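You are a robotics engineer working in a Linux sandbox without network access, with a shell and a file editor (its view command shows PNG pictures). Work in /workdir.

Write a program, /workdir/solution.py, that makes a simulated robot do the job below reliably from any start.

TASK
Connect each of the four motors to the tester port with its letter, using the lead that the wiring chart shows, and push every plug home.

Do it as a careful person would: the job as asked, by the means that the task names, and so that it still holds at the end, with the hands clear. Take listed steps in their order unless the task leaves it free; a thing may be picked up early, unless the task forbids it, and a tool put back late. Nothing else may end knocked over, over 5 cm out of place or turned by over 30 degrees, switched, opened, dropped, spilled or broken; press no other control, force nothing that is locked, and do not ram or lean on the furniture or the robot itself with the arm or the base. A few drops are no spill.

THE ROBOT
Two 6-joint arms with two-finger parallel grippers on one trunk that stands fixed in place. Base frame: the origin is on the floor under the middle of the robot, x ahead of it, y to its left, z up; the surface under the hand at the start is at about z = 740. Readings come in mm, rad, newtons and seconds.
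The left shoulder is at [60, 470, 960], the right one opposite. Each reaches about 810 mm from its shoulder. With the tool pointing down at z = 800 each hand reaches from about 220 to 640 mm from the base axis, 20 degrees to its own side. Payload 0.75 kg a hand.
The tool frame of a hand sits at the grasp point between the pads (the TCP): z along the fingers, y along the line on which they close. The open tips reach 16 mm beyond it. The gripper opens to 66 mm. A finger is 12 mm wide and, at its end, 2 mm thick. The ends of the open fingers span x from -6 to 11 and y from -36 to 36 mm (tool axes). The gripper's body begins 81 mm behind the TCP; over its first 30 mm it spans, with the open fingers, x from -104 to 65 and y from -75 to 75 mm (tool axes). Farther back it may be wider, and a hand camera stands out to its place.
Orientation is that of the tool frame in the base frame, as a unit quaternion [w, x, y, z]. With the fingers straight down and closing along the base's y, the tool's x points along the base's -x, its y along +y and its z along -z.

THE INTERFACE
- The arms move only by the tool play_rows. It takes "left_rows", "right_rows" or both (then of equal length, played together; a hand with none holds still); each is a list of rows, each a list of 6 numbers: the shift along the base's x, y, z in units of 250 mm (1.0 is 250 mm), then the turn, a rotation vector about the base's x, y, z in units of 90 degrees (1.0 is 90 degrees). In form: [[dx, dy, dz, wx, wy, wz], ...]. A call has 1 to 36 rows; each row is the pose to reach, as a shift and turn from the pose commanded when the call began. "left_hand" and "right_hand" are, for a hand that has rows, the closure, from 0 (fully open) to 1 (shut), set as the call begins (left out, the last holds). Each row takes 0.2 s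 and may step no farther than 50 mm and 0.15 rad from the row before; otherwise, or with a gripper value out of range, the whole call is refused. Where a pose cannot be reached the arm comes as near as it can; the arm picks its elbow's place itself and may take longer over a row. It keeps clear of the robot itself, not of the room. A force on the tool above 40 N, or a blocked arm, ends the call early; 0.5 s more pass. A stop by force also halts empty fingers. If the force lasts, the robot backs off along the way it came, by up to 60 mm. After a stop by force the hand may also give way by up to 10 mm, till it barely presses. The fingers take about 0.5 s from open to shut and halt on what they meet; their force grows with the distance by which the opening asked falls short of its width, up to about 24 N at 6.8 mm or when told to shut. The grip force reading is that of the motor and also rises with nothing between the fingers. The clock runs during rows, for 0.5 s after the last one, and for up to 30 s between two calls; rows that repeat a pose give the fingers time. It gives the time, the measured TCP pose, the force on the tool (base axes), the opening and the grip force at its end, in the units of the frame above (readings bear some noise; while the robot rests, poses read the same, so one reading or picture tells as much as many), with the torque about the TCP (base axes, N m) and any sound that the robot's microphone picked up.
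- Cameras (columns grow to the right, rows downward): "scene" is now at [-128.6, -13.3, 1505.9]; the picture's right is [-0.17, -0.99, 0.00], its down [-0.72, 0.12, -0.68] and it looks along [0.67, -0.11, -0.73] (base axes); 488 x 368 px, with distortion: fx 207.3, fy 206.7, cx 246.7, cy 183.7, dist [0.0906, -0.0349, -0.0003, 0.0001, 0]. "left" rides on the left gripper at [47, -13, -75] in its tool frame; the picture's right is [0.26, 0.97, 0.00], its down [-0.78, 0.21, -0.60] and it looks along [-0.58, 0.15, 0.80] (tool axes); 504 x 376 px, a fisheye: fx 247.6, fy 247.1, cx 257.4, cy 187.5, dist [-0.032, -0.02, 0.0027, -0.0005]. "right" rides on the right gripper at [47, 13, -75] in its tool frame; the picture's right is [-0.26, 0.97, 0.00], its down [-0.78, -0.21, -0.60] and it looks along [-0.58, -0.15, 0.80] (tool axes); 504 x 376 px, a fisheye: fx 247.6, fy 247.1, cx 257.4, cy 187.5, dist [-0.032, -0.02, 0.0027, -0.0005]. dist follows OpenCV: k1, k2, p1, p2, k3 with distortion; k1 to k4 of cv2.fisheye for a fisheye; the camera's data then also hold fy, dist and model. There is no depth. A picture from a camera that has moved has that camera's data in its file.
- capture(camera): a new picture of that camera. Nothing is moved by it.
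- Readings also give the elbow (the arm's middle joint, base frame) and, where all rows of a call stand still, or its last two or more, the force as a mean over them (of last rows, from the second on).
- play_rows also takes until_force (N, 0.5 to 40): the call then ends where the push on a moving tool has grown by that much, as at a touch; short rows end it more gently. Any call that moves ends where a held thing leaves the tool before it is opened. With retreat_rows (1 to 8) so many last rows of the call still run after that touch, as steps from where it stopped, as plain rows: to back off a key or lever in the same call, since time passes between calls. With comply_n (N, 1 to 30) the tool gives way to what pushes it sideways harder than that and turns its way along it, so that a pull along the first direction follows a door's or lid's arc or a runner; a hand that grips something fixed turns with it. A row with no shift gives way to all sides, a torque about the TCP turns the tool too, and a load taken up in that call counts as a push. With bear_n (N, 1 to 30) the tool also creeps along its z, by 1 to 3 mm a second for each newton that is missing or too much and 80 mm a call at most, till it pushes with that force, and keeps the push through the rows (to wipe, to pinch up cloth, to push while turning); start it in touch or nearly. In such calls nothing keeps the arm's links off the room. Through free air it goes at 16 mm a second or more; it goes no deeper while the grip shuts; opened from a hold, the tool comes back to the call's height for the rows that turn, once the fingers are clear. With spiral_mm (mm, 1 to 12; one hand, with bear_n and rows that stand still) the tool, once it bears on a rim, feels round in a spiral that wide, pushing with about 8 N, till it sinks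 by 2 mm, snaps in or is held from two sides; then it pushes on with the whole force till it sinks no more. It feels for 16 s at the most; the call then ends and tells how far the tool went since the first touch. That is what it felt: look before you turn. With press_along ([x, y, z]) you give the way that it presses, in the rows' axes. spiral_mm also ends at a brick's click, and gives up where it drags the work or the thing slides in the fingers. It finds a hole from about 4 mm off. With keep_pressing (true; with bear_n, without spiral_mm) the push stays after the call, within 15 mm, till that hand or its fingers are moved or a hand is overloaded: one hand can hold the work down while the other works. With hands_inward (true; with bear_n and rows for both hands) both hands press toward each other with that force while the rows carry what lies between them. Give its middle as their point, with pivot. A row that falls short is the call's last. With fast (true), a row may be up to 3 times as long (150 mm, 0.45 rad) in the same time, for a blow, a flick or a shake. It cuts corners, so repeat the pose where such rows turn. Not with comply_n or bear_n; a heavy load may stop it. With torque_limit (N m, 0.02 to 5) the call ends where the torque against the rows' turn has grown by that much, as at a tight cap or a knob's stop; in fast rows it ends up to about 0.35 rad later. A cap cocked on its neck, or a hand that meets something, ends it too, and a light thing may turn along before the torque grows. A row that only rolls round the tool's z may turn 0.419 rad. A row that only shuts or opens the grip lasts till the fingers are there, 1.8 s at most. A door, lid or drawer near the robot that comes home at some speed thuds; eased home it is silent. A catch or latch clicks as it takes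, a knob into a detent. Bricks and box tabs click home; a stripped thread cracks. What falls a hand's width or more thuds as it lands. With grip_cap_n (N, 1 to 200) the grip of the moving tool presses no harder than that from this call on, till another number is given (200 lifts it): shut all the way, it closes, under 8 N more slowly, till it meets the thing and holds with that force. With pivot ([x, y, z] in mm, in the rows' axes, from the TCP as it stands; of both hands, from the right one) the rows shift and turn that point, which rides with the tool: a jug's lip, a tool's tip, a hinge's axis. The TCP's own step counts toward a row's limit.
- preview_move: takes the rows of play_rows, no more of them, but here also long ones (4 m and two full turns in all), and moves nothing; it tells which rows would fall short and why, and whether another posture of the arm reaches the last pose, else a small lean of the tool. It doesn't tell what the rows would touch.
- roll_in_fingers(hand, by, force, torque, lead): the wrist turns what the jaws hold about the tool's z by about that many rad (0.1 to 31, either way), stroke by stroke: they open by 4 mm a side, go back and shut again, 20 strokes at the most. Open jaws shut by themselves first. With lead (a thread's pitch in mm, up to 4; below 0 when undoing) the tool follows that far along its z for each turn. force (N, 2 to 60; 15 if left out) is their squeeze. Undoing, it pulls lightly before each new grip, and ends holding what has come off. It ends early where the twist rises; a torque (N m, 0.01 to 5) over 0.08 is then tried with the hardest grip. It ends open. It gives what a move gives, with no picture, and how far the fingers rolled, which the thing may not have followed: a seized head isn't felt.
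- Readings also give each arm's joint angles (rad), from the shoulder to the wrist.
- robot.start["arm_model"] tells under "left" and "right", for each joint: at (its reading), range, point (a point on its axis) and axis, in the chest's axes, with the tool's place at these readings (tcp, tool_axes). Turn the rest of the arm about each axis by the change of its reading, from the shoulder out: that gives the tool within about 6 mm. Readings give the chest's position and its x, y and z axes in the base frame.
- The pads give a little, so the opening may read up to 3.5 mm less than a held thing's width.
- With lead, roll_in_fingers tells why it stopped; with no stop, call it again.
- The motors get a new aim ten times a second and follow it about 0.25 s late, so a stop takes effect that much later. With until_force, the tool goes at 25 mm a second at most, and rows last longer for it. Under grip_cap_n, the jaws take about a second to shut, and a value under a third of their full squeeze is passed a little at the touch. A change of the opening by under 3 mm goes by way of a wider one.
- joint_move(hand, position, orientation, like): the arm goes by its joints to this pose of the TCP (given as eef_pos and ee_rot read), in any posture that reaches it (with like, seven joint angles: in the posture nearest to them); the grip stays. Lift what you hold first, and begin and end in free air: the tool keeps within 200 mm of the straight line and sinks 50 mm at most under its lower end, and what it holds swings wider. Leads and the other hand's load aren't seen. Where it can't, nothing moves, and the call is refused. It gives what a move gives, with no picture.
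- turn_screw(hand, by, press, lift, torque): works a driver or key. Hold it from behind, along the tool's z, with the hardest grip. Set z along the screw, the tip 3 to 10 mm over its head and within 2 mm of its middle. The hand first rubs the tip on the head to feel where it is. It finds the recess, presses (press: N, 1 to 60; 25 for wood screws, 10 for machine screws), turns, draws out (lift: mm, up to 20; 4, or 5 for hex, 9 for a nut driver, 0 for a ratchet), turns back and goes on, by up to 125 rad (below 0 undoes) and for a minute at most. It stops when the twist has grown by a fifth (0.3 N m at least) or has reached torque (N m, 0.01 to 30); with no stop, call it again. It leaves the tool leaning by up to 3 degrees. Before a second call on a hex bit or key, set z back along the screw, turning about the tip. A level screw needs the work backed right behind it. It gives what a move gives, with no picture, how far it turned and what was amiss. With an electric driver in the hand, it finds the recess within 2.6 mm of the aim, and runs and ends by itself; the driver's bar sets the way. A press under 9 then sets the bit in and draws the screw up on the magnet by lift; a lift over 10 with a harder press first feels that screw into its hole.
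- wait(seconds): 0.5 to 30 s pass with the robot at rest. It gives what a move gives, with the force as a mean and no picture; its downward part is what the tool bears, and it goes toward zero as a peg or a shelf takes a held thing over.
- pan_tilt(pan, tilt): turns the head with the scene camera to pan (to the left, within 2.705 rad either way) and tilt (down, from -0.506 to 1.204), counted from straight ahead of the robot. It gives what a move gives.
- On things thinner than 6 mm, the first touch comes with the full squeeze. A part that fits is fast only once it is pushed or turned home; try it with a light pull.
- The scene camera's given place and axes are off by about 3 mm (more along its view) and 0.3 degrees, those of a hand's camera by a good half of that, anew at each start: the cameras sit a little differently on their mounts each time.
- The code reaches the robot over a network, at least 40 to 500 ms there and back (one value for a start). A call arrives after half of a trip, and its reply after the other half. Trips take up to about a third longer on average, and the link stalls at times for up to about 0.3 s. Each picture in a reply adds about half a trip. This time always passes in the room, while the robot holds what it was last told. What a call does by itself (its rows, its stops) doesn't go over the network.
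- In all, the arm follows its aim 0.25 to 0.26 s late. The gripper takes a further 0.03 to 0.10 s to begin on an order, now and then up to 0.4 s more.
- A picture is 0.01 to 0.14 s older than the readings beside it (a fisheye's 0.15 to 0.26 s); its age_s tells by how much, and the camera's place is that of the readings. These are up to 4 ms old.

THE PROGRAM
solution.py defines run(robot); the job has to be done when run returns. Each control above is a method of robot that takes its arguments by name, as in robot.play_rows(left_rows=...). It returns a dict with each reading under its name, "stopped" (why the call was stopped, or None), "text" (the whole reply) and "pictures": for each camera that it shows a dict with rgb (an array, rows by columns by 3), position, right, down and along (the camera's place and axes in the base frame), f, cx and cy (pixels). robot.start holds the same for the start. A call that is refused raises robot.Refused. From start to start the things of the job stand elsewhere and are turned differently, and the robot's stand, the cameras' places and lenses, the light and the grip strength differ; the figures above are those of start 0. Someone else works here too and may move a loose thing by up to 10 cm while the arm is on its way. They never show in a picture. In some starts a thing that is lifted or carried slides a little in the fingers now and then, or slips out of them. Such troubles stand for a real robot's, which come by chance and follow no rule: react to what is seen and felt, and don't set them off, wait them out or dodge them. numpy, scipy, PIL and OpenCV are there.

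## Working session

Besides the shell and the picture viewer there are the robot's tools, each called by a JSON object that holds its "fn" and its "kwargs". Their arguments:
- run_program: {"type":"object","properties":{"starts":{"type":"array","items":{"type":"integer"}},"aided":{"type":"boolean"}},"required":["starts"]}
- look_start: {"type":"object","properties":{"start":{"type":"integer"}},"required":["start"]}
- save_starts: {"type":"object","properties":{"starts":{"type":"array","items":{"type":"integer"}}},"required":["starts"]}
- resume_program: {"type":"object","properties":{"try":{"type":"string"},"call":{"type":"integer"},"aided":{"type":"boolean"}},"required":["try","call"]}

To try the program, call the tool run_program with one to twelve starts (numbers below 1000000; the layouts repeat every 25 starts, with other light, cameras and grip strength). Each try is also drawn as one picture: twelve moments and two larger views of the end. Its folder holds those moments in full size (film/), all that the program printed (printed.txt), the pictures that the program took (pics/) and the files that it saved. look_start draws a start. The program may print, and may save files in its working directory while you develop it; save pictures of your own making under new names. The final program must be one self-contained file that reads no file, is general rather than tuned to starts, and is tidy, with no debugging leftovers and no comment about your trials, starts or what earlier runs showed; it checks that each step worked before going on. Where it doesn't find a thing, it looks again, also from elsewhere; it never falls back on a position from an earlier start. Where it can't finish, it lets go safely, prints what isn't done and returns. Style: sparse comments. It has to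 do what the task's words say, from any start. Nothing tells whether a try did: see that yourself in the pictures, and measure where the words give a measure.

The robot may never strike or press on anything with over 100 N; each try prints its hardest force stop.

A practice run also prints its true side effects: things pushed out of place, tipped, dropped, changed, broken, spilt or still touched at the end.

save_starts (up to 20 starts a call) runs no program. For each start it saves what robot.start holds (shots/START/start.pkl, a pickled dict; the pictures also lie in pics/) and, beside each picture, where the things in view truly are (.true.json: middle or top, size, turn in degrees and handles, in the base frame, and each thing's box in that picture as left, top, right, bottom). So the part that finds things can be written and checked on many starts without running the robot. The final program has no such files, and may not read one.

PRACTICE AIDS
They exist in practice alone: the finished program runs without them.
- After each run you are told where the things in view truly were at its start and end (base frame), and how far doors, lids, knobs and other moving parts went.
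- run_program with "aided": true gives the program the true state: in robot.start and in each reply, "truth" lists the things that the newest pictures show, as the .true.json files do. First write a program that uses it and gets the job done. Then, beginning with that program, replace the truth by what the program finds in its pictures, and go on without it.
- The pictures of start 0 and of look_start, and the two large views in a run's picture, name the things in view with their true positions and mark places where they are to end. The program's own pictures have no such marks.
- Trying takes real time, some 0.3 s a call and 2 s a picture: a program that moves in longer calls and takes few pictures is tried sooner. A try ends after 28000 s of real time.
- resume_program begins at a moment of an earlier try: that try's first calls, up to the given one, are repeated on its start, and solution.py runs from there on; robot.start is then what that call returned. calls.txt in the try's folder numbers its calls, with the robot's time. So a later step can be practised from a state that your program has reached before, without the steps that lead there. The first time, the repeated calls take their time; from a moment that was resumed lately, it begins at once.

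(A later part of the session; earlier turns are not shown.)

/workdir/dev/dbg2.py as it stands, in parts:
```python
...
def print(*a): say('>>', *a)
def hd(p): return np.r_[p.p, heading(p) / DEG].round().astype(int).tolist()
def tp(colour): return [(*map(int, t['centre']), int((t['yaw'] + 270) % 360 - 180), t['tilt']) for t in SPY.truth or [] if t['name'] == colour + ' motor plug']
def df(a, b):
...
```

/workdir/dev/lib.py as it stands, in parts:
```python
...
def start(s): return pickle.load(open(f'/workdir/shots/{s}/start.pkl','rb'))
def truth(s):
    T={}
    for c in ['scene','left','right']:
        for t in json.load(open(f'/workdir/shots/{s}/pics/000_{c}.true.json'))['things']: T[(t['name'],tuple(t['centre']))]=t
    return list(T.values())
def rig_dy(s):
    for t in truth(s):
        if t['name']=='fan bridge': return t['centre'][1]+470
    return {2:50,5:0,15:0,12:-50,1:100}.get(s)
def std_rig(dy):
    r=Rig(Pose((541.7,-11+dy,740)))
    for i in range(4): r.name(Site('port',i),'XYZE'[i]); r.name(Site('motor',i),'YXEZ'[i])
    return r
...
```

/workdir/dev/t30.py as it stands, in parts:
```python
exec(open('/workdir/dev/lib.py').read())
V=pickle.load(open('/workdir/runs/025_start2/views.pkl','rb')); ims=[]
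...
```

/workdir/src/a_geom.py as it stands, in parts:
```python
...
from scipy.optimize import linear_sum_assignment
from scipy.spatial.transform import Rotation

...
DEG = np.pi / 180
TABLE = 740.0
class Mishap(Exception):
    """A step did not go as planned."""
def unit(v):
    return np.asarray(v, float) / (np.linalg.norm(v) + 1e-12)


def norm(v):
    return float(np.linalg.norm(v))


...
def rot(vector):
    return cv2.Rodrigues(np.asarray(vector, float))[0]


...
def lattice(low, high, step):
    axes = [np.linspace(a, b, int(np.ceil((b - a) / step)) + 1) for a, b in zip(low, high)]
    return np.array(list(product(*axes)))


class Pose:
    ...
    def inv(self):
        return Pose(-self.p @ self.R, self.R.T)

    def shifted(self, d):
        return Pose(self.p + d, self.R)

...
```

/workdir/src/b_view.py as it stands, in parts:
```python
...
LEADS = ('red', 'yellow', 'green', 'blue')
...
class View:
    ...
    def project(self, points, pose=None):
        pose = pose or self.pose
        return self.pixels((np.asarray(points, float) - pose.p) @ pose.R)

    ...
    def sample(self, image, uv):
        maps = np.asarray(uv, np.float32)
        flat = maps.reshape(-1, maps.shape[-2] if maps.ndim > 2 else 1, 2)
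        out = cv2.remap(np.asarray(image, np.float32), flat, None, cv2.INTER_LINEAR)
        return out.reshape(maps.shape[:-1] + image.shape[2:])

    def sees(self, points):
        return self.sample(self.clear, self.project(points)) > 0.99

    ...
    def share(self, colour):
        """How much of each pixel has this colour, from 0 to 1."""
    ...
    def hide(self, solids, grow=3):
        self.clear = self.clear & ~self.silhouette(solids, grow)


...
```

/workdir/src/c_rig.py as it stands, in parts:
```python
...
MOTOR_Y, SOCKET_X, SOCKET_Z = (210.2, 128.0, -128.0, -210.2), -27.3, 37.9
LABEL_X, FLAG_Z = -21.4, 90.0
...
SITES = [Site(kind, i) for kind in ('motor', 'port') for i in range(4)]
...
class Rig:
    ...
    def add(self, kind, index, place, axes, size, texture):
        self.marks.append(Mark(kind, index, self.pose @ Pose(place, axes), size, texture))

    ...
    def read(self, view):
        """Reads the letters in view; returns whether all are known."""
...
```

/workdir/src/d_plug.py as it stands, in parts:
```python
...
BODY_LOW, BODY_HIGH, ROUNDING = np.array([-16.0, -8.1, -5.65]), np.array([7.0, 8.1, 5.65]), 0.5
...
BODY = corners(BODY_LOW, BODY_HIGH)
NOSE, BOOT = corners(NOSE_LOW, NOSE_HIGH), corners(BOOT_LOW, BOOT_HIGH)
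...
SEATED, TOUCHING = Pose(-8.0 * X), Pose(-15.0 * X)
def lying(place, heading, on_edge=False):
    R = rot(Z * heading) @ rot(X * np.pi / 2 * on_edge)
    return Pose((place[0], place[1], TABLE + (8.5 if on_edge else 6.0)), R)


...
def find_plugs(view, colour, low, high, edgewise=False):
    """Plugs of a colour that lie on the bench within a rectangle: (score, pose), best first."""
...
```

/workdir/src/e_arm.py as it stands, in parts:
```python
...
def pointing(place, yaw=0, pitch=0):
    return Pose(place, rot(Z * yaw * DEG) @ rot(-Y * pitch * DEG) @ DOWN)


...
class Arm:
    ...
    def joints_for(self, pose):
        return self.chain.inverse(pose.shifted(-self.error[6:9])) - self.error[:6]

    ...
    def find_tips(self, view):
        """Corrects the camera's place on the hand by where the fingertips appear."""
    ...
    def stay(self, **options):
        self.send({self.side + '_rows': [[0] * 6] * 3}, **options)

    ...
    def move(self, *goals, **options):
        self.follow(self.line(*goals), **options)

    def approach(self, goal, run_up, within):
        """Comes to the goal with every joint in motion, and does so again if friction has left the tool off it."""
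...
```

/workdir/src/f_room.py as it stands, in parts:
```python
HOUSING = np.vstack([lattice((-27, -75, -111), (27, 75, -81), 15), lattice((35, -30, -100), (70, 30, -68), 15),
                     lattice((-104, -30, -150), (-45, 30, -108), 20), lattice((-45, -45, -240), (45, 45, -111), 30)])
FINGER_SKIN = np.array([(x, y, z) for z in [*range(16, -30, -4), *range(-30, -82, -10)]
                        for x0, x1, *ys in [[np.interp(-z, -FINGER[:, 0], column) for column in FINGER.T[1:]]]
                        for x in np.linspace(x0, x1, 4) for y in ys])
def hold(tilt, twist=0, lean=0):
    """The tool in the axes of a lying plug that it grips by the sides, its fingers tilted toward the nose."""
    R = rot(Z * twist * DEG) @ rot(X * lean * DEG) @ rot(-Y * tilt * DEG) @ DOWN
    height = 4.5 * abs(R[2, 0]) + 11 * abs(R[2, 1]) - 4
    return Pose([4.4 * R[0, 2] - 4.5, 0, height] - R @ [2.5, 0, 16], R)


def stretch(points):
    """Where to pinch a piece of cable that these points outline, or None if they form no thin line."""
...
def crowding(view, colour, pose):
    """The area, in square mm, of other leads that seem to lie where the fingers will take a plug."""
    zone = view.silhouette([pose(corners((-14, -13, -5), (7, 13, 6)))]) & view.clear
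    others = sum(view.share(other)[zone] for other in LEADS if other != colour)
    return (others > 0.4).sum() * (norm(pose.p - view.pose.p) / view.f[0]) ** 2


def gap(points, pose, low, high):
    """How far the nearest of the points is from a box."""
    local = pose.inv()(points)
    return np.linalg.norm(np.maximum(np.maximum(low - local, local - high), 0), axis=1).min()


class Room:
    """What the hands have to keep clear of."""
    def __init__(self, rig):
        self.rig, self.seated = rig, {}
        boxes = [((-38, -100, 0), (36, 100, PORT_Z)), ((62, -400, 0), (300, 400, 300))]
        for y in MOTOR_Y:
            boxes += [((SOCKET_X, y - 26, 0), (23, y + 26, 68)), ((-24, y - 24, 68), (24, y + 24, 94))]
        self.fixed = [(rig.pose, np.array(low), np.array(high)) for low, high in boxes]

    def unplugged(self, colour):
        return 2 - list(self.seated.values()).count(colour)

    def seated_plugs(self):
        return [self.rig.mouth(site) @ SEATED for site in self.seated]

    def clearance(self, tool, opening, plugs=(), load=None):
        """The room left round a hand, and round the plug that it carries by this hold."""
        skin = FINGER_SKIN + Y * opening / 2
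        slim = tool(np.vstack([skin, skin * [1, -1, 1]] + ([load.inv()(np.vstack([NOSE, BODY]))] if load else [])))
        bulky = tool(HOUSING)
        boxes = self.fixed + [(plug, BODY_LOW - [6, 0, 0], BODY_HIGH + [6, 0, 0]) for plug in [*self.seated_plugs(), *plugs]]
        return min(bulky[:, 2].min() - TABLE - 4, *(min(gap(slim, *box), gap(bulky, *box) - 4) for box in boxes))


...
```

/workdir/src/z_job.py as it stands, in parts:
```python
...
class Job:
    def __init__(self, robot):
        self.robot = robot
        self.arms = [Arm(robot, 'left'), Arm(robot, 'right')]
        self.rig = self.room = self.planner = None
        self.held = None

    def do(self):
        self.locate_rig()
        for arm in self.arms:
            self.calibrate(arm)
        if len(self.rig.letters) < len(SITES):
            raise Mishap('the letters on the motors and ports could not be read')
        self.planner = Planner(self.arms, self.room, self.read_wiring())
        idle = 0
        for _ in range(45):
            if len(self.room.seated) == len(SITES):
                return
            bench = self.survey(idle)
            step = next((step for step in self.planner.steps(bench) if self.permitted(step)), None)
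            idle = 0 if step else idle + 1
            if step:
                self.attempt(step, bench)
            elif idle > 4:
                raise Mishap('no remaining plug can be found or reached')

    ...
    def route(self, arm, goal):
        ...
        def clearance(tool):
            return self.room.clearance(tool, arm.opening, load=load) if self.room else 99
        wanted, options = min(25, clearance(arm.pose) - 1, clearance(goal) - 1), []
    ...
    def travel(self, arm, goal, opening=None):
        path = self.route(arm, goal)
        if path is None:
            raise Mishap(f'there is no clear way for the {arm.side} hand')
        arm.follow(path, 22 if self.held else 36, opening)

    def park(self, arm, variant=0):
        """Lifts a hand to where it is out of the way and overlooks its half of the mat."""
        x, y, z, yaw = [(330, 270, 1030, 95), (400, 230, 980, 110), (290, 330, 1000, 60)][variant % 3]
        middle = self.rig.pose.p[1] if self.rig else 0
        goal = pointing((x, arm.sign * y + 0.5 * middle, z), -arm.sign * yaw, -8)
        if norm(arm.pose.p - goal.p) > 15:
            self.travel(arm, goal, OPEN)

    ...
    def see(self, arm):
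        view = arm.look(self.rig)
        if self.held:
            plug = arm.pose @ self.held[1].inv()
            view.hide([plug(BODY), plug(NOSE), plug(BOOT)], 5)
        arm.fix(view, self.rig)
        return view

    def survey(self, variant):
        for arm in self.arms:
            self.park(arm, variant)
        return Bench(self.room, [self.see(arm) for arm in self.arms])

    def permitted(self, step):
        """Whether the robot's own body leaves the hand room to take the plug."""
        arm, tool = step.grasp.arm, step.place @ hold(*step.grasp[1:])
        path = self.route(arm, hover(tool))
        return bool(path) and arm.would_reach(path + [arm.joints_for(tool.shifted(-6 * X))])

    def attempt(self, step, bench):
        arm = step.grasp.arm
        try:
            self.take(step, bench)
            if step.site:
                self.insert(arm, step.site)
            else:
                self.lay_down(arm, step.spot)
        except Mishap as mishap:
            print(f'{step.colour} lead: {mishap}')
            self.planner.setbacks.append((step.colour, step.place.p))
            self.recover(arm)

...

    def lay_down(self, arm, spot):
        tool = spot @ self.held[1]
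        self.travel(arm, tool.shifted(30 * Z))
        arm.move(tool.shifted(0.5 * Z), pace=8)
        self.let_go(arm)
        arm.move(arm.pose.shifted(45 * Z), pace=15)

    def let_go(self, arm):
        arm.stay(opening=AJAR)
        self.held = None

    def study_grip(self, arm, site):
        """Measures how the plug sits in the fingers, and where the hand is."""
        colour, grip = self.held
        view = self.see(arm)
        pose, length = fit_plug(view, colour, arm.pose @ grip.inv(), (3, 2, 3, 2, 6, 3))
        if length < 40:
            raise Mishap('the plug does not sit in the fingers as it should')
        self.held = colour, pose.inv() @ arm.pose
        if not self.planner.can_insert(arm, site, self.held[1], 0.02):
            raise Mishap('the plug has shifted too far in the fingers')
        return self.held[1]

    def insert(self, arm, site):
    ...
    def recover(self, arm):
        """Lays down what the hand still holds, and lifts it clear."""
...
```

View /tmp/a.png

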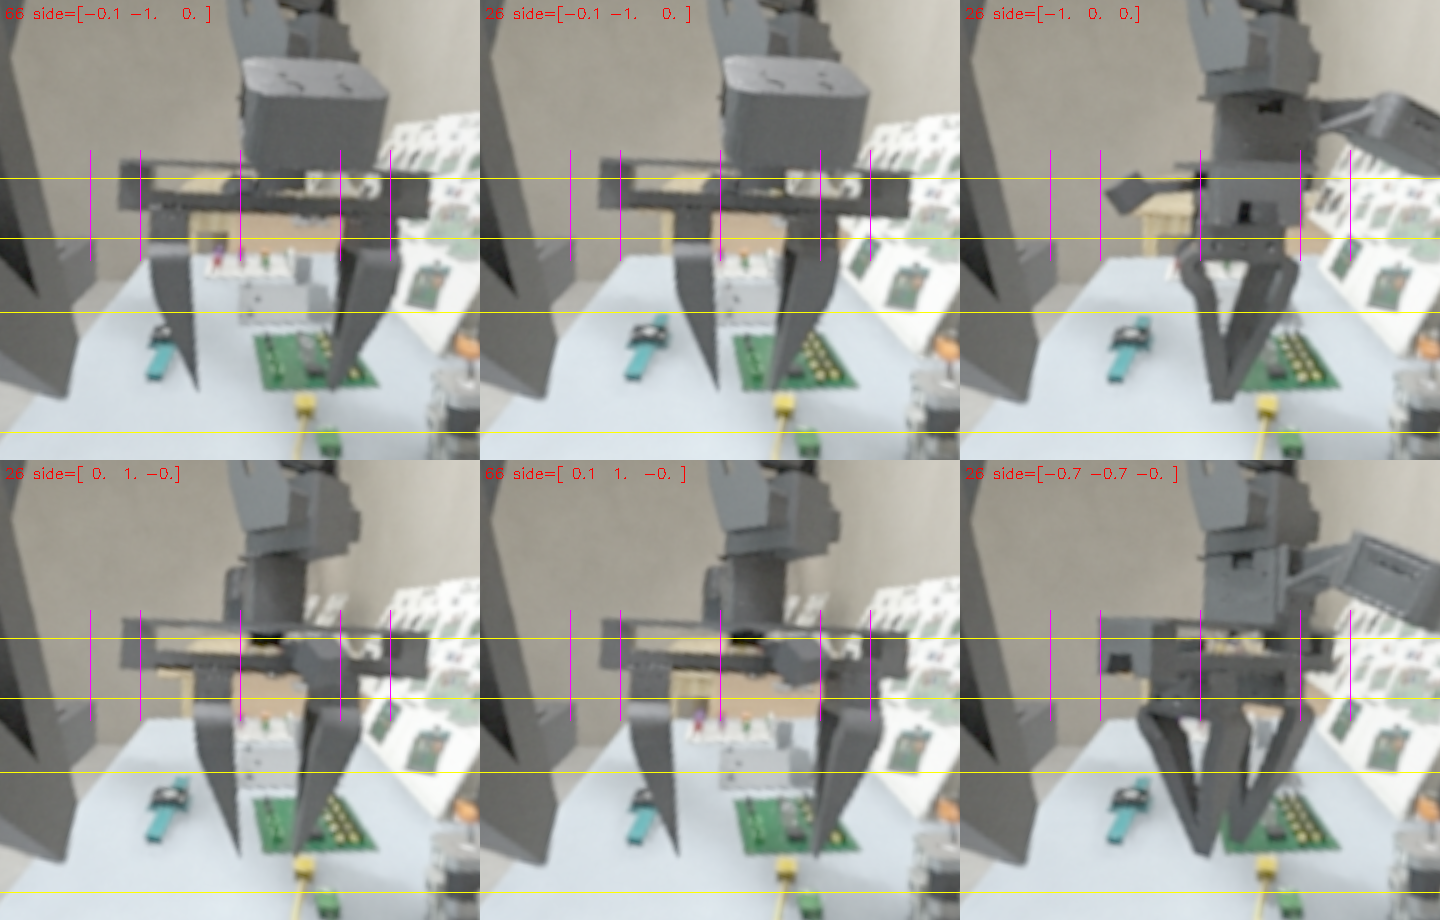

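```bash
cd /workdir; cp -r src /tmp/src_024; python3 - <<'E'
import re
s=open('src/f_room.py').read()
a=s.index("    def clearance(self, tool")
s=s[:a]+'''    def clearance(self, tool, opening, load=None):
        """The room left round a hand, and round the plug that it carries by this hold."""
        skin = FINGER_SKIN + Y * opening / 2
        slim = tool(np.vstack([skin, skin * [1, -1, 1]] + ([load.inv()(np.vstack([NOSE, BODY]))] if load else [])))
        bulky = tool(HOUSING)
        boxes = self.fixed + [(plug, BODY_LOW - [6, 0, 0], BODY_HIGH + [6, 0, 0]) for plug in self.seated_plugs()]
        return min(bulky[:, 2].min() - TABLE - 4, *(min(gap(slim, *box), gap(bulky, *box) - 4) for box in boxes))


Plug = namedtuple('Plug', 'colour pose score')


class Bench:
    """The loose plugs and the cables on the mat."""
    LOW, HIGH, PITCH = np.array([170.0, -480]), np.array([540.0, 480]), 3.0

    def __init__(self, room, views):
        self.room, self.views, self.found, self.cables = room, views, {}, {}
        xs, ys = (np.arange(a, b, self.PITCH) for a, b in zip(self.LOW, self.HIGH))
        grid = np.dstack([*np.meshgrid(xs, ys), np.full((len(ys), len(xs)), TABLE + 3)])
        for view in views:
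            view.hide([plug(BODY) for plug in room.seated_plugs()])
        uvs = [view.project(grid) for view in views]
        unseen = [~view.sees(grid) for view in views]
        for colour in LEADS:
            maps = [view.sample(view.share(colour), uv) > 0.3 for view, uv in zip(views, uvs)]
            near = [cv2.dilate(np.uint8(m), np.ones((5, 5))) > 0 for m in maps]
            self.cables[colour] = grid[np.any([m & ~u for m, u in zip(maps, unseen)], 0)
                                       & np.all([n | u for n, u in zip(near, unseen)], 0)]
        self.foreign = {colour: cKDTree(np.vstack([self.cables[other] for other in LEADS if other != colour]))
                        for colour in LEADS}

    def plugs(self, colour):
        if colour not in self.found:
            found = sorted((Plug(colour, pose, score) for view in self.views
                            for score, pose in find_plugs(view, colour, self.LOW, self.HIGH) if score > 0.6),
                           key=lambda plug: -plug.score)
            distinct = [a for n, a in enumerate(found) if all(norm(a.pose.p - b.pose.p) > 24 for b in found[:n])]
            self.found[colour] = distinct[:self.room.unplugged(colour)]
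        return self.found[colour]

    def lane(self, colour):
        """How far ahead of the robot a lead lies."""
        points = self.cables[colour]
        points = points[np.abs(points[:, 1] - self.room.rig.pose.p[1]) < 260]
        return np.median(points[:, 0]) if len(points) else 0

    def clutter(self, colour, pose, radius):
        """The area, in square mm, of other leads within a radius of a plug's middle."""
        return self.foreign[colour].query_ball_point(pose(-4.5 * X), radius, return_length=True) * self.PITCH ** 2

    def stretches(self, colour):
        """Places where a lead's cable lies straight and by itself."""
        points, found = self.cables[colour], []
        for point in points[::3]:
            pose = stretch(points[np.linalg.norm(points - point, axis=1) < 18])
            if pose and all(norm(pose.p - other.p) > 12 for other in found) and not self.clutter(colour, pose, 17):
                found.append(pose)
        return found


'''
s=s.replace("height = 4.5 * abs(R[2, 0]) + 11 * abs(R[2, 1]) - 4","height = 4.5 * abs(R[2, 0]) + 6 * abs(R[2, 1]) - 4")
open('src/f_room.py','w').write(s)
s=open('src/a_geom.py').read()
s=s.replace("from scipy.spatial.transform","from scipy.spatial import cKDTree\nfrom scipy.spatial.transform")
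open('src/a_geom.py','w').write(s)
E
cat > src/g_plan.py <<'E'
OPEN, AJAR, SHUT = 66, 26, 0
PLUG_WIDTH, CABLE_WIDTH = (14.0, 17.4), (0.5, 6.5)
TILTS = {'motor': (35, 28, 41, 20, 14), 'port': (36, 41)}
TRAIL, LIFT = 340, 45
Grasp = namedtuple('Grasp', 'arm tilt twist lean')
Step = namedtuple('Step', 'colour place grasp site spot by_cable', defaults=(None, None, False))


def hover(tool):
    return (tool @ Pose(-20 * Z)).shifted(25 * Z)


def standoff(mouth, grip):
    return mouth @ TOUCHING @ Pose(-18 * X) @ grip @ Pose(-30 * Z)


def bearing(direction):
    return np.arctan2(direction[1], direction[0])


def heading(pose):
    return bearing(pose.R[:, 0])


def wrapped(angle):
    return (angle + np.pi) % (2 * np.pi) - np.pi


def tail(plug):
    """The point from which a plug's cable is free to bend."""
    return plug(-40 * X)


def trailed(plug, *path):
    """Where a loose plug gets to while the lead's other plug is carried through these poses."""
    place, angle = plug.p[:2], heading(plug)
    for a, b in zip(path, path[1:]):
        for hand in np.linspace(tail(a), tail(b), 5)[1:, :2]:
            pull = max(norm(place - hand) - TRAIL, 0)
            angle += wrapped(bearing(place - hand) - angle) * (1 - np.exp(-pull / 60))
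            place = place - pull * unit(place - hand)
    return lying(place, angle)


def leeway(arm, *poses):
    """The least joint margin at these neighbouring poses of the tool."""
    q = np.array([arm.joints_for(pose) for pose in poses])
    return -1 if np.ptp(q, axis=0).max() > 1.5 else min(map(arm.chain.margin, q))


class Planner:
    """Chooses which plug to take next, with which hand, and where to."""

    def __init__(self, arms, room, wiring):
        self.arms, self.room, self.rig, self.wiring = arms, room, room.rig, wiring
        self.history, self.setbacks = [], []

    def sites(self, colour):
        return [self.rig.site(kind, self.wiring[colour]) for kind in ('motor', 'port')]

    def anchor(self, colour):
        """The plug by which a lead is already tied to the rig, or None."""
        return next((self.rig.mouth(site) @ SEATED for site in self.sites(colour) if site in self.room.seated), None)

    def can_insert(self, arm, site, grip, least=0.06):
        mouth = self.rig.mouth(site)
        return (leeway(arm, standoff(mouth, grip), mouth @ SEATED @ grip) > least
                and self.room.clearance(mouth @ SEATED @ grip, PLUG_WIDTH[1]) > 0.5)

    def can_take(self, grasp, pose, least=0.07, room=4):
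        tool = pose @ hold(*grasp[1:])
        return (leeway(grasp.arm, hover(tool), tool, tool.shifted(LIFT * Z)) > least
                and all(self.room.clearance(t, AJAR) > room for t in (tool, tool.shifted(14 * Z), hover(tool))))

    def inserters(self, site):
        options = [(arm, tilt) for tilt in TILTS[site.kind] for arm in self.arms]
        return [(arm, tilt) for arm, tilt in options if self.can_insert(arm, site, hold(tilt))]

    def tries(self, colour, pose, like=lambda step: True):
        return sum(step.colour == colour and norm(step.place.p - pose.p) < 25 and like(step) for step in self.setbacks)

    def queue(self, bench):
        """The unfinished leads: one that is begun comes first, then those nearest the rig."""
        def merit(colour):
            begun = self.anchor(colour) is not None or any(step.colour == colour for step in self.history)
            return bench.lane(colour) + 500 * begun - 70 * sum(step.colour == colour for step in self.setbacks)
        return sorted(filter(self.room.unplugged, LEADS), key=merit, reverse=True)

    def steps(self, bench):
        """The steps that could be taken next, the most promising first."""
        for colour in self.queue(bench):
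            options = list(Prospects(self, bench, colour).options())
            yield from (step for _, step in sorted(options, key=lambda option: option[0]))


class Prospects:
    """What can be done with one lead as it lies; costs count roughly in extra moves."""

    def __init__(self, planner, bench, colour):
        self.planner, self.bench, self.colour = planner, bench, colour
        self.rig, self.room = planner.rig, planner.room
        self.anchor, self.plugs = planner.anchor(colour), bench.plugs(colour)
        self.sites = [site for site in planner.sites(colour) if site not in self.room.seated]
        self.inserters = {site: planner.inserters(site) for site in self.sites}
        self.takers = {site: [(arm, hold(tilt)) for arm, tilt in self.inserters[site] if tilt in (20, 36, 41)]
                       for site in self.sites}

    def options(self):
        for plug in self.plugs:
            place, tries = plug.pose, self.planner.tries
            other, site = None, self.sites[0]
            if not self.anchor:
                other = next((p.pose for p in self.plugs if p is not plug), place @ Pose(-385 * X, rot(np.pi * Z)))
                motor = self.rig.mouth(site).p
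                site = self.sites[abs(other.p[1] - motor[1]) < abs(place.p[1] - motor[1])]
            doubt = 10 * max(0.8 - plug.score, 0) + 0.8 * tries(self.colour, place)
            doubt += min(self.bench.clutter(self.colour, place, 16) / 100, 0.8)
            for cost, step in [*self.insertions(place, site, other), *self.relocations(place, site, other)]:
                alike = tries(self.colour, place, lambda failed: bool(failed.site) == bool(step.site))
                same = tries(self.colour, place, lambda failed: failed.grasp == step.grasp)
                yield cost + doubt + 0.7 * alike + same, step
        for cost, step in self.tows():
            yield 5 + cost + self.planner.tries(self.colour, step.place), step

    def trouble(self, plug, site):
        """What it would cost to get a plug that lies like this to its socket."""
        reach = max((min(leeway(arm, plug @ Pose(0 * X, rot(Z * turn)) @ grip) for turn in (-0.2, 0.2))
                     for arm, grip in self.takers[site]), default=-1)
        depth = self.rig.pose.inv()(plug.p)[0]
        return (np.interp(reach, (-0.35, 0.05, 0.3), (1.5, 0.9, 0)) + min(self.bench.clutter(self.colour, plug, 24) / 200, 1)
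                + np.interp(depth, (-340, -305, -115, -85, -60, -35), (2, 0, 0, 0.4, 1.2, 2.5)))

    def insertions(self, place, site, other):
        for (least, twist, lean), (arm, tilt) in product(
                [(least, twist, lean) for lean in (0, 9, -9) for least in (0.15, 0.07) for twist in (0, 8, -8)],
                self.inserters[site]):
            grasp = Grasp(arm, tilt, twist, lean)
            if self.planner.can_take(grasp, place, least):
                cost, via = 0, None
                if other and site.kind == 'port':
                    cost = 3
                elif other:
                    cost, via = self.draw(grasp, place, other)
                yield cost + abs(lean) / 30, Step(self.colour, place, grasp, site, via)

    def draw(self, grasp, place, other):
        """A detour on the way to the motor that draws the lead's other plug to where it can be taken."""
        motor, port = self.sites
        goal, grip = self.rig.mouth(motor) @ SEATED, hold(grasp.tilt)
        options = [(self.trouble(trailed(other, place, goal), port), None)]
        for length, turn in product(range(30, 300, 20), np.arange(-40, 41, 10) * DEG):
            point = place.p + rot(Z * turn) @ unit(place.p - other.p) * length
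            via = lying(point, bearing(point - other.p)).shifted(LIFT * Z)
            if abs(point[1] - self.rig.pose.p[1]) < 360 and 220 < point[0] < self.rig.pose.p[0] - 60:
                cost = self.trouble(trailed(other, place, via, goal), port) + 0.05 + length / 600 + 0.3 * abs(turn)
                options.append((cost, via))
        for cost, via in sorted(options, key=lambda option: option[0]):
            if not via or (leeway(grasp.arm, place @ grip, via @ grip) > 0.05
                           and self.room.clearance(via @ grip, AJAR, grip) > 10):
                return 0.6 * cost, via

    def places(self):
        return self.rig.pose(lattice((-305, -330, 0), (-95, 330, 0), 30))

    def spots(self, place, site, other):
        """Where a plug would stay put and be easy to take, with the cost, best first."""
        spots = []
        for point in self.places():
            if other:
                end = trailed(other, place, lying(point, bearing(point - other.p)))
                angle, span = bearing(point - end.p), norm((point - end.p)[:2])
                cost = max(min(norm(place.p - other.p), 360) - span, 0) / 100
            else:
                away = (point - tail(self.anchor))[:2]
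                angle, span = bearing(away), norm(away) + 50 * abs(self.anchor.R[2, 0])
                angle += 0.5 * wrapped(angle - np.pi) * abs(self.anchor.R[0, 0])
                cost = max(250 - span, 0) / 100 + (span > TRAIL - 45)
            if cost >= 1 or norm(point - place.p) < 30:
                continue
            cost += norm(point - place.p) / 500
            cost += 0.5 * sum(step.colour == self.colour and not step.site and norm(step.spot.p - point) < 45
                              for step in self.planner.history)
            if other:
                far = self.sites[site == self.sites[0]]
                cost += (0.3 if far.kind == 'port' else 1.3) * self.trouble(end, far)
            weight = 0.3 if other and site.kind == 'port' else 1.3
            for turn in np.array([0, 25, -25, 50, -50]) * DEG:
                spot = lying(point, angle + turn)
                spots.append((cost + 0.8 * turn ** 2 + weight * self.trouble(spot, site), spot))
        return sorted(spots, key=lambda spot: spot[0])

    def moves(self, place, spots, leans):
        """Grasps that can shift something from its place to one of the spots: cost, grasp and spot."""
        can_take, options = self.planner.can_take, []
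        for lean, twist, tilt, arm in product(leans, (0, 180), (0, 15, -15, 30, -30), self.planner.arms):
            grasp, grip = Grasp(arm, tilt, twist, lean), hold(tilt, twist, lean)
            if options and abs(lean) > abs(options[0][1].lean):
                break
            if can_take(grasp, place):
                roll = arm.joints_for(place @ grip)[5]
                fitting = ((cost, spot) for cost, spot in spots[:250] if abs(arm.joints_for(spot @ grip)[5] - roll) < 2.8
                           and can_take(grasp, spot, 0.1))
                for cost, spot in islice(fitting, 1):
                    cost += abs(tilt) / 150 + twist / 900 + abs(lean) / 40 + 3 * max(0.2 - leeway(arm, place @ grip), 0)
                    options.append((cost, grasp, spot))
        return options

    def relocations(self, place, site, other):
        for cost, grasp, spot in self.moves(place, self.spots(place, site, other), (0, 9, -9, 16, -16, 23, -23)):
            yield 1 + cost, Step(self.colour, place, grasp, spot=spot)

    def tows(self):
        """Ways to draw a plug that cannot be taken, or is not seen, into the open by its cable."""
        return []


E
python3 - <<'E'
s=open('/workdir/src/z_job.py').read()
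s=s.replace('''        idle = 0
        for _ in range(45):
            if len(self.room.seated) == len(SITES):
                return
            bench = self.survey(idle)
            step = next((step for step in self.planner.steps(bench) if self.permitted(step)), None)
            idle = 0 if step else idle + 1
            if step:
                self.attempt(step, bench)
''','''        idle = 0
        for _ in range(30):
            if len(self.room.seated) == len(SITES):
                return
            bench = self.survey(idle)
            step = next((step for step in self.planner.steps(bench) if self.permitted(step)), None)
            idle = 0 if step else idle + 1
            if step:
                self.attempt(step)
''')
s=s.replace("        self.held = None\n\n    def do","        self.held = self.bench = None\n\n    def do")
s=s.replace('''        x, y, z, yaw = [(330, 270, 1030, 95), (400, 230, 980, 110), (290, 330, 1000, 60)][variant % 3]
        middle = self.rig.pose.p[1] if self.rig else 0
        goal = pointing((x, arm.sign * y + 0.5 * middle, z), -arm.sign * yaw, -8)
''','''        lane = self.bench.lane(self.planner.queue(self.bench)[0]) if self.bench and len(self.room.seated) < 8 else 400
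        x, y, z, yaw = [(np.clip(lane, 330, 395), 240, 990, 95), (330, 280, 1030, 95), (420, 210, 990, 110)][variant % 3]
        middle = self.rig.pose.p[1] if self.rig else 0
        goal = pointing((x, arm.sign * y + 0.7 * middle, z), -arm.sign * yaw, -15)
''')
s=s.replace("        return Bench(self.room, [self.see(arm) for arm in self.arms])\n","        self.bench = Bench(self.room, [self.see(arm) for arm in self.arms])\n        return self.bench\n")
a=s.index("    def attempt"); b=s.index("    def lay_down")
s=s[:a]+'''    def attempt(self, step):
        arm = step.grasp.arm
        self.planner.history.append(step)
        try:
            self.take(step)
            if not step.site:
                return self.lay_down(arm, step.spot)
            if step.spot:
                arm.move(step.spot @ self.held[1], pace=15)
            self.insert(arm, step.site)
        except Mishap as mishap:
            print(f'{step.colour} lead: {mishap}')
            self.planner.setbacks.append(step)
            self.recover(arm)

    def take(self, step):
        grasp, place = step.grasp, step.place
        arm, grip = grasp.arm, hold(*grasp[1:])
        self.travel(arm, hover(place @ grip), AJAR)
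        for _ in range(3):
            view = self.see(arm)
            arm.tips_found = arm.tips_found or arm.find_tips(view)
            expected, place = place, (locate_cable if step.by_cable else locate_plug)(view, step.colour, place)
            if place is None:
                raise Mishap('it is no longer where it was seen')
            if not self.planner.can_take(grasp, place, 0.02, 1):
                raise Mishap('it cannot be taken as it lies')
            if norm(place.p - expected.p) < 12 and abs(wrapped(heading(place) - heading(expected))) < 20 * DEG:
                break
            arm.move(hover(place @ grip))
        low, high = CABLE_WIDTH if step.by_cable else np.add(PLUG_WIDTH, (0, abs(grasp.lean) / 7))
        crowded = not step.by_cable and crowding(view, step.colour, place) > 15
        for rise in (3, 5) if crowded else (0, 3.5):
            arm.approach((place @ grip).shifted(rise * Z), 14 * Z, 1.5)
            arm.stay(opening=SHUT)
            width = arm.opening
            if width < high or step.by_cable:
                break
            self.let_go(arm)
        if not low < width < high:
            raise Mishap(f'the fingers closed to {width} mm')
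        self.held = step.colour, hold(grasp.tilt, 0, grasp.lean / 2) if step.site else grip
        arm.move(arm.pose.shifted(LIFT * Z), pace=12)

'''+s[b:]
s=s.replace("self.travel(arm, tool.shifted(30 * Z))","self.travel(arm, tool.shifted(LIFT * Z))")
s=s.replace("(3, 2, 3, 2, 6, 3))","(3, 2, 3, 4, 6, 3))")
s=s.replace("self.room.clearance(tool, arm.opening, load=load)","self.room.clearance(tool, arm.opening, load)")
open('/workdir/src/z_job.py','w').write(s)
E
cat > dev/t14.py <<'E'
exec(open('/workdir/dev/lib.py').read())
WIRING=dict(red='X',green='Y',blue='Z',yellow='E')
def hd(p): return np.r_[p.p[:2], heading(p) / DEG].round().astype(int).tolist()
for s in map(int,sys.argv[1:]) if sys.argv[1:] else range(20):
    S=start(s); dy=rig_dy(s); rig=std_rig(dy)
    class Rb: start=S
    arms=[Arm(Rb,'left'),Arm(Rb,'right')]; room=Room(rig); P=Planner(arms,room,WIRING)
    ends={c:[] for c in LEADS}
    for t in truth(s):
        if t['name'].endswith('motor plug'):
            c=t['name'].split()[0]; p=lying(t['centre'],(t['yaw']+90)*DEG)@Pose(2.3*X)
            if all(norm(p.p-o.p)>5 for o in ends[c]): ends[c].append(p)
    out=[]; t0=time.time()
    for k in range(20):
        b=Bench.__new__(Bench); b.room=room; b.found={c:[Plug(c,p,0.9) for p in ends[c]] for c in LEADS}
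        b.cables={c:np.linspace(ends[c][0].p,ends[c][1].p,180) if len(ends[c])==2 else np.zeros((1,3)) for c in LEADS}
        b.foreign={c:cKDTree(np.vstack([b.cables[o] for o in LEADS if o!=c])) for c in LEADS}
        st=next(P.steps(b),None)
        if st is None: break
        P.history.append(st); c=st.colour
        rest=[p for p in ends[c] if p is not st.place]; path=[st.place]+([st.spot] if st.spot else [])
        tag=f"{c[0]}{st.grasp.arm.side[0].upper()}{st.grasp.tilt}{'' if not any(st.grasp[2:]) else st.grasp[2:]}"
        if st.site:
            room.seated[st.site]=c; path.append(rig.mouth(st.site)@SEATED); ends[c]=[trailed(p,*path) for p in rest]
            out.append(tag+('~'+str(hd(st.spot)) if st.spot else '')+'>'+st.site.kind[0]+(str(hd(ends[c][0])) if rest else ''))
        else:
            ends[c]=[trailed(p,*path) for p in rest]+[st.spot]; out.append(tag+'MOVE'+str(hd(st.spot)))
    print(s,int(dy),len(room.seated),round(time.time()-t0,1),' '.join(out).replace(', ',','))
E
python3 dev/t14.py
```

```text
Traceback (most recent call last):
  File "/workdir/dev/t14.py", line 18, in <module>
    st=next(P.steps(b),None)
  File "/workdir/src/g_plan.py", line 92, in steps
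    options = list(Prospects(self, bench, colour).options())
  File "/workdir/src/g_plan.py", line 115, in options
    site = self.sites[abs(other.p[1] - motor[1]) < abs(place.p[1] - motor[1])]
           ~~~~~~~~~~^^^^^^^^^^^^^^^^^^^^^^^^^^^^^^^^^^^^^^^^^^^^^^^^^^^^^^^^^
TypeError: list indices must be integers or slices, not numpy.bool
```

```bash
cd /workdir; sed -i 's/site = self.sites\[abs(other.p\[1\] - motor\[1\]) < abs(place.p\[1\] - motor\[1\])\]/site = self.sites[int(abs(other.p[1] - motor[1]) < abs(place.p[1] - motor[1]))]/' src/g_plan.py; python3 dev/t14.py
```

```text
0 0 7 17.7 gR36>p[500,140,76] yR35~[444,-369,-80]>m[377,6,99] yR36>p rL35~[400,313,83]>m[353,-64,-96] rL36>p bR35~[298,-254,-85]>m[290,69,108] bR36>p
1 100 8 12.6 gL14(0,-9)~[437,446,95]>m[473,68,-85] gL36>p yR20(0,9)>m[391,241,93] yL36>p bR35>m[457,219,77] bL36>p rL35~[397,445,83]>m[349,68,-96] rL36>p
2 50 8 16.9 gL35(-8,0)~[417,381,93]>m[441,2,-87] gL36>p yR35~[447,-321,-82]>m[391,55,98] yR36>p rL35>m[358,-138,-78] rL36>p bR35>m[301,126,114] bL36(-8,0)>p
3 0 8 15.5 gL0(0,-16)MOVE[387,319,96] gL35~[383,349,96]>m[424,-29,-87] gL36>p rL14(0,-9)~[368,341,99]>m[436,-32,-81] rL36>p yR35~[420,-323,-77]>m[334,47,103] yR36>p bR35>m[297,58,88] bR36>p
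4 0 8 22.0 gL35~[357,223,99]>m[415,-137,-85] gR36(8,0)>p yR35>m[419,82,76] yR36>p rL35~[349,296,90]>m[349,-84,-90] rL36>p bR20>m[365,45,71] bR36(8,0)>p
5 0 8 17.4 gL14(0,-9)~[390,341,93]>m[418,-38,-87] gL36>p yR35~[351,-296,-95]>m[385,82,85] yR36>p rL35~[322,279,93]>m[344,-100,-87] rL36>p bR35~[262,-246,-90]>m[288,68,108] bR36>p
6 0 8 14.2 gL0(180,23)MOVE[357,319,105] gL35~[349,348,105]>m[448,-19,-77] gL36>p rL14(-8,-9)>m[471,-223,-89] rR0(180,-9)MOVE[267,-71,-115] rL36>p yR35(0,9)~[391,-369,-98]>m[444,7,83] yR36>p bR35>m[328,89,101] bR36>p
7 -50 8 22.4 gL20(0,-9)~[298,288,112]>m[452,-59,-69] gR0MOVE[447,-121,-26] gR36>p yR35~[399,-354,-91]>m[407,26,89] yR36>p rL35>m[370,-193,-89] rR36>p bR35>m[344,46,106] bR36>p
8 50 8 12.9 gL20(0,-9)~[410,395,99]>m[471,20,-81] gL36>p yL0MOVE[237,189,101] yR28~[440,-306,-68]>m[304,48,112] yR36>p rL35>m[354,-110,-81] rL36>p bR35>m[260,99,110] bL36(-8,0)>p
9 -100 8 13.1 yR-15MOVE[417,-381,-100] yR35>m[483,-7,86] yR36(-8,-9)>p gL14(-8,0)~[270,228,116]>m[444,-110,-65] gR36>p rR35~[467,-370,-76]>m[382,0,104] rR36>p bR35>m[292,-29,106] bR36>p
10 0 8 24.0 gL-30MOVE[387,319,104] gL35~[346,349,108]>m[466,-12,-78] gL36(0,9)>p yR-15(0,9)MOVE[417,-341,-87] yR35>m[417,-341,-87] yR36>p rL28~[422,345,84]>m[375,-32,-96] rL36>p bR35~[286,-253,-91]>m[312,82,101] bR36>p
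11 100 8 20.7 yR28(8,0)>m[473,244,88] yL36(-8,-9)>p gL35~[372,430,103]>m[456,59,-77] gL36>p bR35~[361,-200,-80]>m[293,171,98] bL36>p rL35>m[315,-87,-102] rL36>p
12 -50 8 20.0 yR35>m[377,91,89] yR36>p gL20>m[353,-171,-113] gR36>p rL35~[317,150,89]>m[309,-230,-91] rR36>p bR20>m[318,35,111] bR36>p
13 -100 8 15.9 gL28~[342,153,107]>m[455,-210,-70] gR36>p yR35~[411,-470,-91]>m[417,-90,87] yR36>p rL20>m[347,-301,-93] rR36>p bR35>m[312,-18,93] bR36>p
14 -50 7 14.6 gR36(8,9)>p[507,190,84] rL14(0,-9)>m[461,-273,-90] rR0(0,9)MOVE[447,-211,-51] rR36>p yR35>m[376,33,96] yR36>p bR35>m[338,43,103] bR36>p
15 0 8 17.1 rL20(0,-9)~[382,347,97]>m[437,-29,-83] rL36>p yR35~[380,-362,-104]>m[472,7,76] yR36>p gL35~[404,344,91]>m[414,-36,-89] gL36>p bR35>m[269,56,100] bR36>p
16 50 8 18.0 gL-30MOVE[357,369,106] gL35>m[459,3,-81] gL36>p yR35~[320,-306,-107]>m[429,58,73] yR36>p rL35~[349,270,80]>m[284,-105,-100] rL36>p bR35(8,0)~[230,-291,-95]>m[263,87,84] bL36>p
17 0 8 12.7 gL20(0,-9)~[481,344,82]>m[433,-33,-98] gL36>p yR14(0,9)~[477,-365,-79]>m[402,8,101] yR36>p bR35>m[264,52,106] bR36>p rL35~[371,289,70]>m[245,-69,-119] rL36>p
18 50 8 21.0 gL35(-8,-9)~[416,390,95]>m[459,13,-85] gL36>p rL35~[372,319,97]>m[416,-58,-82] rL36>p yR35~[436,-317,-79]>m[361,55,101] yR36>p bR35~[349,-261,-84]>m[311,117,96] bL36>p
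19 0 8 20.9 gL28~[285,307,112]>m[438,-41,-69] gL36>p yR20~[438,-369,-94]>m[464,10,83] yR36>p rL35~[390,306,82]>m[339,-71,-98] rL36>p bR35~[295,-260,-91]>m[317,84,99] bR36>p
```

```bash
cd /workdir; python3 - <<'E'
s=open('src/f_room.py').read()
s=s.replace('''            boxes += [((SOCKET_X, y - 26, 0), (23, y + 26, 68)), ((-24, y - 24, 68), (24, y + 24, 94))]''',
'''            boxes += [((LABEL_X, y - 25, 0), (23, y + 25, 68)), ((SOCKET_X, y - 11, 30), (0, y + 11, 46)),
                      ((-24, y - 24, 68), (24, y + 24, 94))]''')
open('src/f_room.py','w').write(s)
s=open('src/g_plan.py').read()
s=s.replace('''                    cost = 3
''','''                    cost = 2.5 + self.trouble(other, self.sites[0])
''')
s=s.replace('''        """Ways to draw a plug that cannot be taken, or is not seen, into the open by its cable."""
        return []
''','''        """Ways to draw a plug that cannot be taken, or is not seen, into the open by its cable."""
        stretches = self.bench.stretches(self.colour)
        ends = [plug.pose.p for plug in self.plugs]
        if stretches and len(ends) < len(self.sites) and (ends or self.anchor):
            known = ends[0] if ends else self.anchor.p
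            ends.append(max((s.p for s in stretches), key=lambda p: norm(p - known)))
        for end in ends:
            site = min(self.sites, key=lambda site: norm(self.rig.mouth(site).p - end))
            for place in sorted(stretches, key=lambda s: abs(norm(s.p - end) - 50) + 60 * self.planner.tries(self.colour, s))[:4]:
                length, spots = norm(place.p - end), []
                for goal in self.places():
                    tied = self.anchor and norm(goal - tail(self.anchor)) > max(TRAIL - 90 - length, norm(place.p - tail(self.anchor)))
                    if norm(end - goal) > length + 50 and not tied:
                        angle = bearing(end - goal)
                        turn = wrapped(2 * (angle - heading(place))) / 2
                        spots.append((self.trouble(lying(goal + unit(end - goal) * length, angle), site)
                                      + norm(goal - place.p) / 200, lying(goal, heading(place) + turn)))
                for cost, grasp, spot in self.moves(place, sorted(spots, key=lambda spot: spot[0]), (0, 12, -12)):
                    yield cost - self.trouble(lying(end, heading(place)), site), Step(self.colour, place, grasp, None, spot, True)
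''')
s=s.replace('''            options = list(Prospects(self, bench, colour).options())
            yield from (step for _, step in sorted(options, key=lambda option: option[0]))
''','''            for options in Prospects(self, bench, colour).rounds():
                yield from (step for _, step in sorted(options, key=lambda option: option[0]))
''')
a=s.index("    def options(self)"); b=s.index("    def trouble")
s=s[:a]+'''    def rounds(self):
        """Lists of costs and steps; the dearer kinds are only worked out if no cheap step will do."""
        options = []
        for kind, limit in ((self.insertions, 1.5), (self.relocations, 4.5)):
            options += [option for plug in self.plugs for option in self.weigh(plug, kind)]
            yield [option for option in options if option[0] < limit]
            options = [option for option in options if option[0] >= limit]
        yield options + [(5 + cost + self.planner.tries(self.colour, step.place), step) for cost, step in self.tows()]

    def weigh(self, plug, kind):
        place, tries = plug.pose, self.planner.tries
        other, site = None, self.sites[0]
        if not self.anchor:
            other = next((p.pose for p in self.plugs if p is not plug), place @ Pose(-385 * X, rot(np.pi * Z)))
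            motor = self.rig.mouth(site).p
            site = self.sites[int(abs(other.p[1] - motor[1]) < abs(place.p[1] - motor[1]))]
        doubt = 10 * max(0.8 - plug.score, 0) + 0.6 * tries(self.colour, place)
        doubt += min(self.bench.clutter(self.colour, place, 16) / 150, 0.6)
        for cost, step in kind(place, site, other):
            alike = tries(self.colour, place, lambda failed: bool(failed.site) == bool(step.site))
            same = tries(self.colour, place, lambda failed: failed.grasp == step.grasp)
            yield cost + doubt + 0.6 * alike + 0.6 * same, step

'''+s[b:]
s=s.replace('''        for (least, twist, lean), (arm, tilt) in product(
                [(least, twist, lean) for lean in (0, 9, -9) for least in (0.15, 0.07) for twist in (0, 8, -8)],
                self.inserters[site]):
            grasp = Grasp(arm, tilt, twist, lean)
            if self.planner.can_take(grasp, place, least):
                cost, via = 0, None
                if other and site.kind == 'port':
                    cost = 2.5 + self.trouble(other, self.sites[0])
                elif other:
                    cost, via = self.draw(grasp, place, other)
                yield cost + abs(lean) / 30, Step(self.colour, place, grasp, site, via)
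''','''        grasps = []
        for lean, twist, (arm, tilt) in product((0, 9, -9), (0, 8, -8), self.inserters[site]):
            if self.planner.can_take(grasp := Grasp(arm, tilt, twist, lean), place):
                tool = place @ hold(*grasp[1:])
                grasps.append((abs(lean) / 40 + abs(twist) / 100 + TILTS[site.kind].index(tilt) / 50
                               + 2 * max(0.2 - leeway(arm, tool, hover(tool)), 0), grasp))
        for cost, grasp in sorted(grasps, key=lambda option: option[0])[:5]:
            extra, via = 0, None
            if other and site.kind == 'port':
                extra = 2.5 + self.trouble(other, self.sites[0])
            elif other:
                extra, via = self.draw(grasp, place, other)
            yield cost + extra, Step(self.colour, place, grasp, site, via)
''')
s=s.replace("(0, 9, -9, 16, -16, 23, -23)","(0, 9, -9, 16, -16, 24, -24)")
open('src/g_plan.py','w').write(s)
E
python3 dev/t14.py
```

```text
0 0 8 3.5 gL0(0,-24)MOVE[417,169,85] gL35~[460,333,82]>m[406,-43,-99] gL36>p yR35~[444,-369,-80]>m[377,6,99] yR36>p rL35~[400,313,83]>m[353,-64,-96] rL36>p bR35~[298,-254,-85]>m[290,69,108] bR36>p
1 100 8 1.6 gL14(0,-9)~[437,446,95]>m[473,68,-85] gL36>p yR20(0,9)>m[391,241,93] yL36>p bR28>m[457,219,77] bL36>p rL35~[397,445,83]>m[349,68,-96] rL36>p
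2 50 8 1.9 gL28(-8,0)~[417,381,93]>m[441,2,-87] gL36>p yR35~[447,-321,-82]>m[391,55,98] yR36>p rL28>m[358,-138,-78] rL41>p bR35>m[301,126,114] bL36(-8,0)>p
3 0 8 2.9 gL0(0,-16)MOVE[387,319,96] gL35~[383,349,96]>m[424,-29,-87] gL36>p rL14(0,-9)~[368,341,99]>m[436,-32,-81] rL36>p yR35~[420,-323,-77]>m[334,47,103] yR36>p bR28>m[297,58,88] bR36>p
4 0 8 2.0 gL35~[357,223,99]>m[415,-137,-85] gR36(8,0)>p yR35>m[419,82,76] yR36>p rL35~[349,296,90]>m[349,-84,-90] rL36>p bR14>m[365,45,71] bR36(8,0)>p
5 0 8 2.1 gL14(0,-9)~[390,341,93]>m[418,-38,-87] gL36>p yR35~[351,-296,-95]>m[385,82,85] yR36>p rL35~[322,279,93]>m[344,-100,-87] rL36>p bR35~[262,-246,-90]>m[288,68,108] bR36>p
6 0 8 4.2 gL0(180,24)MOVE[357,319,105] gL35~[349,348,105]>m[448,-19,-77] gL36>p rL14(-8,-9)>m[471,-223,-89] rR0(180,-9)MOVE[267,-71,-115] rL36>p yR35(0,9)~[391,-369,-98]>m[444,7,83] yR36>p bR35>m[328,89,101] bR36>p
7 -50 8 3.2 gL20(0,-9)~[298,288,112]>m[452,-59,-69] gR0MOVE[447,-121,-26] gR36>p yR35~[399,-354,-91]>m[407,26,89] yR36>p rL35>m[370,-193,-89] rR36>p bR35>m[344,46,106] bR36>p
8 50 8 2.5 gL20(0,-9)~[410,395,99]>m[471,20,-81] gL36>p yL0MOVE[237,189,101] yR28~[440,-306,-68]>m[304,48,112] yR36>p rL35>m[354,-110,-81] rL36>p bR35>m[260,99,110] bL36(-8,0)>p
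9 -100 8 2.4 yR-15MOVE[417,-381,-100] yR35>m[483,-7,86] yR36(-8,-9)>p gL14(-8,0)~[270,228,116]>m[444,-110,-65] gR36(8,0)>p rR35~[467,-370,-76]>m[382,0,104] rR36>p bR35>m[292,-29,106] bR36>p
10 0 8 4.6 gL-30MOVE[387,319,104] gL35~[346,349,108]>m[466,-12,-78] gL36(8,0)>p yR-15(0,9)MOVE[417,-341,-87] yR35>m[417,-341,-87] yR36>p rL28~[422,345,84]>m[375,-32,-96] rL36>p bR35~[286,-253,-91]>m[312,82,101] bR36>p
11 100 8 2.2 yR20(8,0)>m[473,244,88] yL36(-8,-9)>p gL35~[372,430,103]>m[456,59,-77] gL36>p bR35~[361,-200,-80]>m[293,171,98] bL36>p rL35>m[315,-87,-102] rL36>p
12 -50 8 2.5 yR35>m[377,91,89] yR36>p gL20>m[353,-171,-113] gR36>p rL28~[317,150,89]>m[309,-230,-91] rR36>p bR28(8,0)>m[318,35,111] bR36>p
13 -100 8 2.0 gL28~[342,153,107]>m[455,-210,-70] gR36>p yR35~[411,-470,-91]>m[417,-90,87] yR36>p rL20>m[347,-301,-93] rR36>p bR35>m[312,-18,93] bR36>p
14 -50 8 3.5 gL-30(0,-9)MOVE[417,179,93] gL35~[405,207,95]>m[437,-172,-103] gR36(8,0)>p rL14(0,-9)>m[461,-273,-90] rR0(0,9)MOVE[447,-211,-51] rR36>p yR35>m[376,33,96] yR36>p bR35>m[338,43,103] bR36>p
15 0 8 2.0 rL20(0,-9)~[382,347,97]>m[437,-29,-83] rL36>p yR35~[380,-362,-104]>m[472,7,76] yR36>p gL35~[404,344,91]>m[414,-36,-89] gL36>p bR35>m[269,56,100] bR36>p
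16 50 8 2.9 gL-30MOVE[357,369,106] gL35>m[459,3,-81] gL36>p yR35~[320,-306,-107]>m[429,58,73] yR36>p rL35~[349,270,80]>m[284,-105,-100] rL36>p bR28(8,0)~[230,-291,-95]>m[263,87,84] bL36>p
17 0 8 1.8 gL20(0,-9)~[481,344,82]>m[433,-33,-98] gL36>p yR14(0,9)~[477,-365,-79]>m[402,8,101] yR36>p bR35>m[264,52,106] bR36>p rL35~[371,289,70]>m[245,-69,-119] rL36>p
18 50 8 2.1 gL35(-8,-9)~[416,390,95]>m[459,13,-85] gL36>p rL35~[372,319,97]>m[416,-58,-82] rL36>p yR28~[436,-317,-79]>m[361,55,101] yR36>p bR35~[349,-261,-84]>m[311,117,96] bL36>p
19 0 8 2.2 gL28~[285,307,112]>m[438,-41,-69] gL36>p yR20~[438,-369,-94]>m[464,10,83] yR36>p rL35~[390,306,82]>m[339,-71,-98] rL36>p bR35~[295,-260,-91]>m[317,84,99] bR36>p
```

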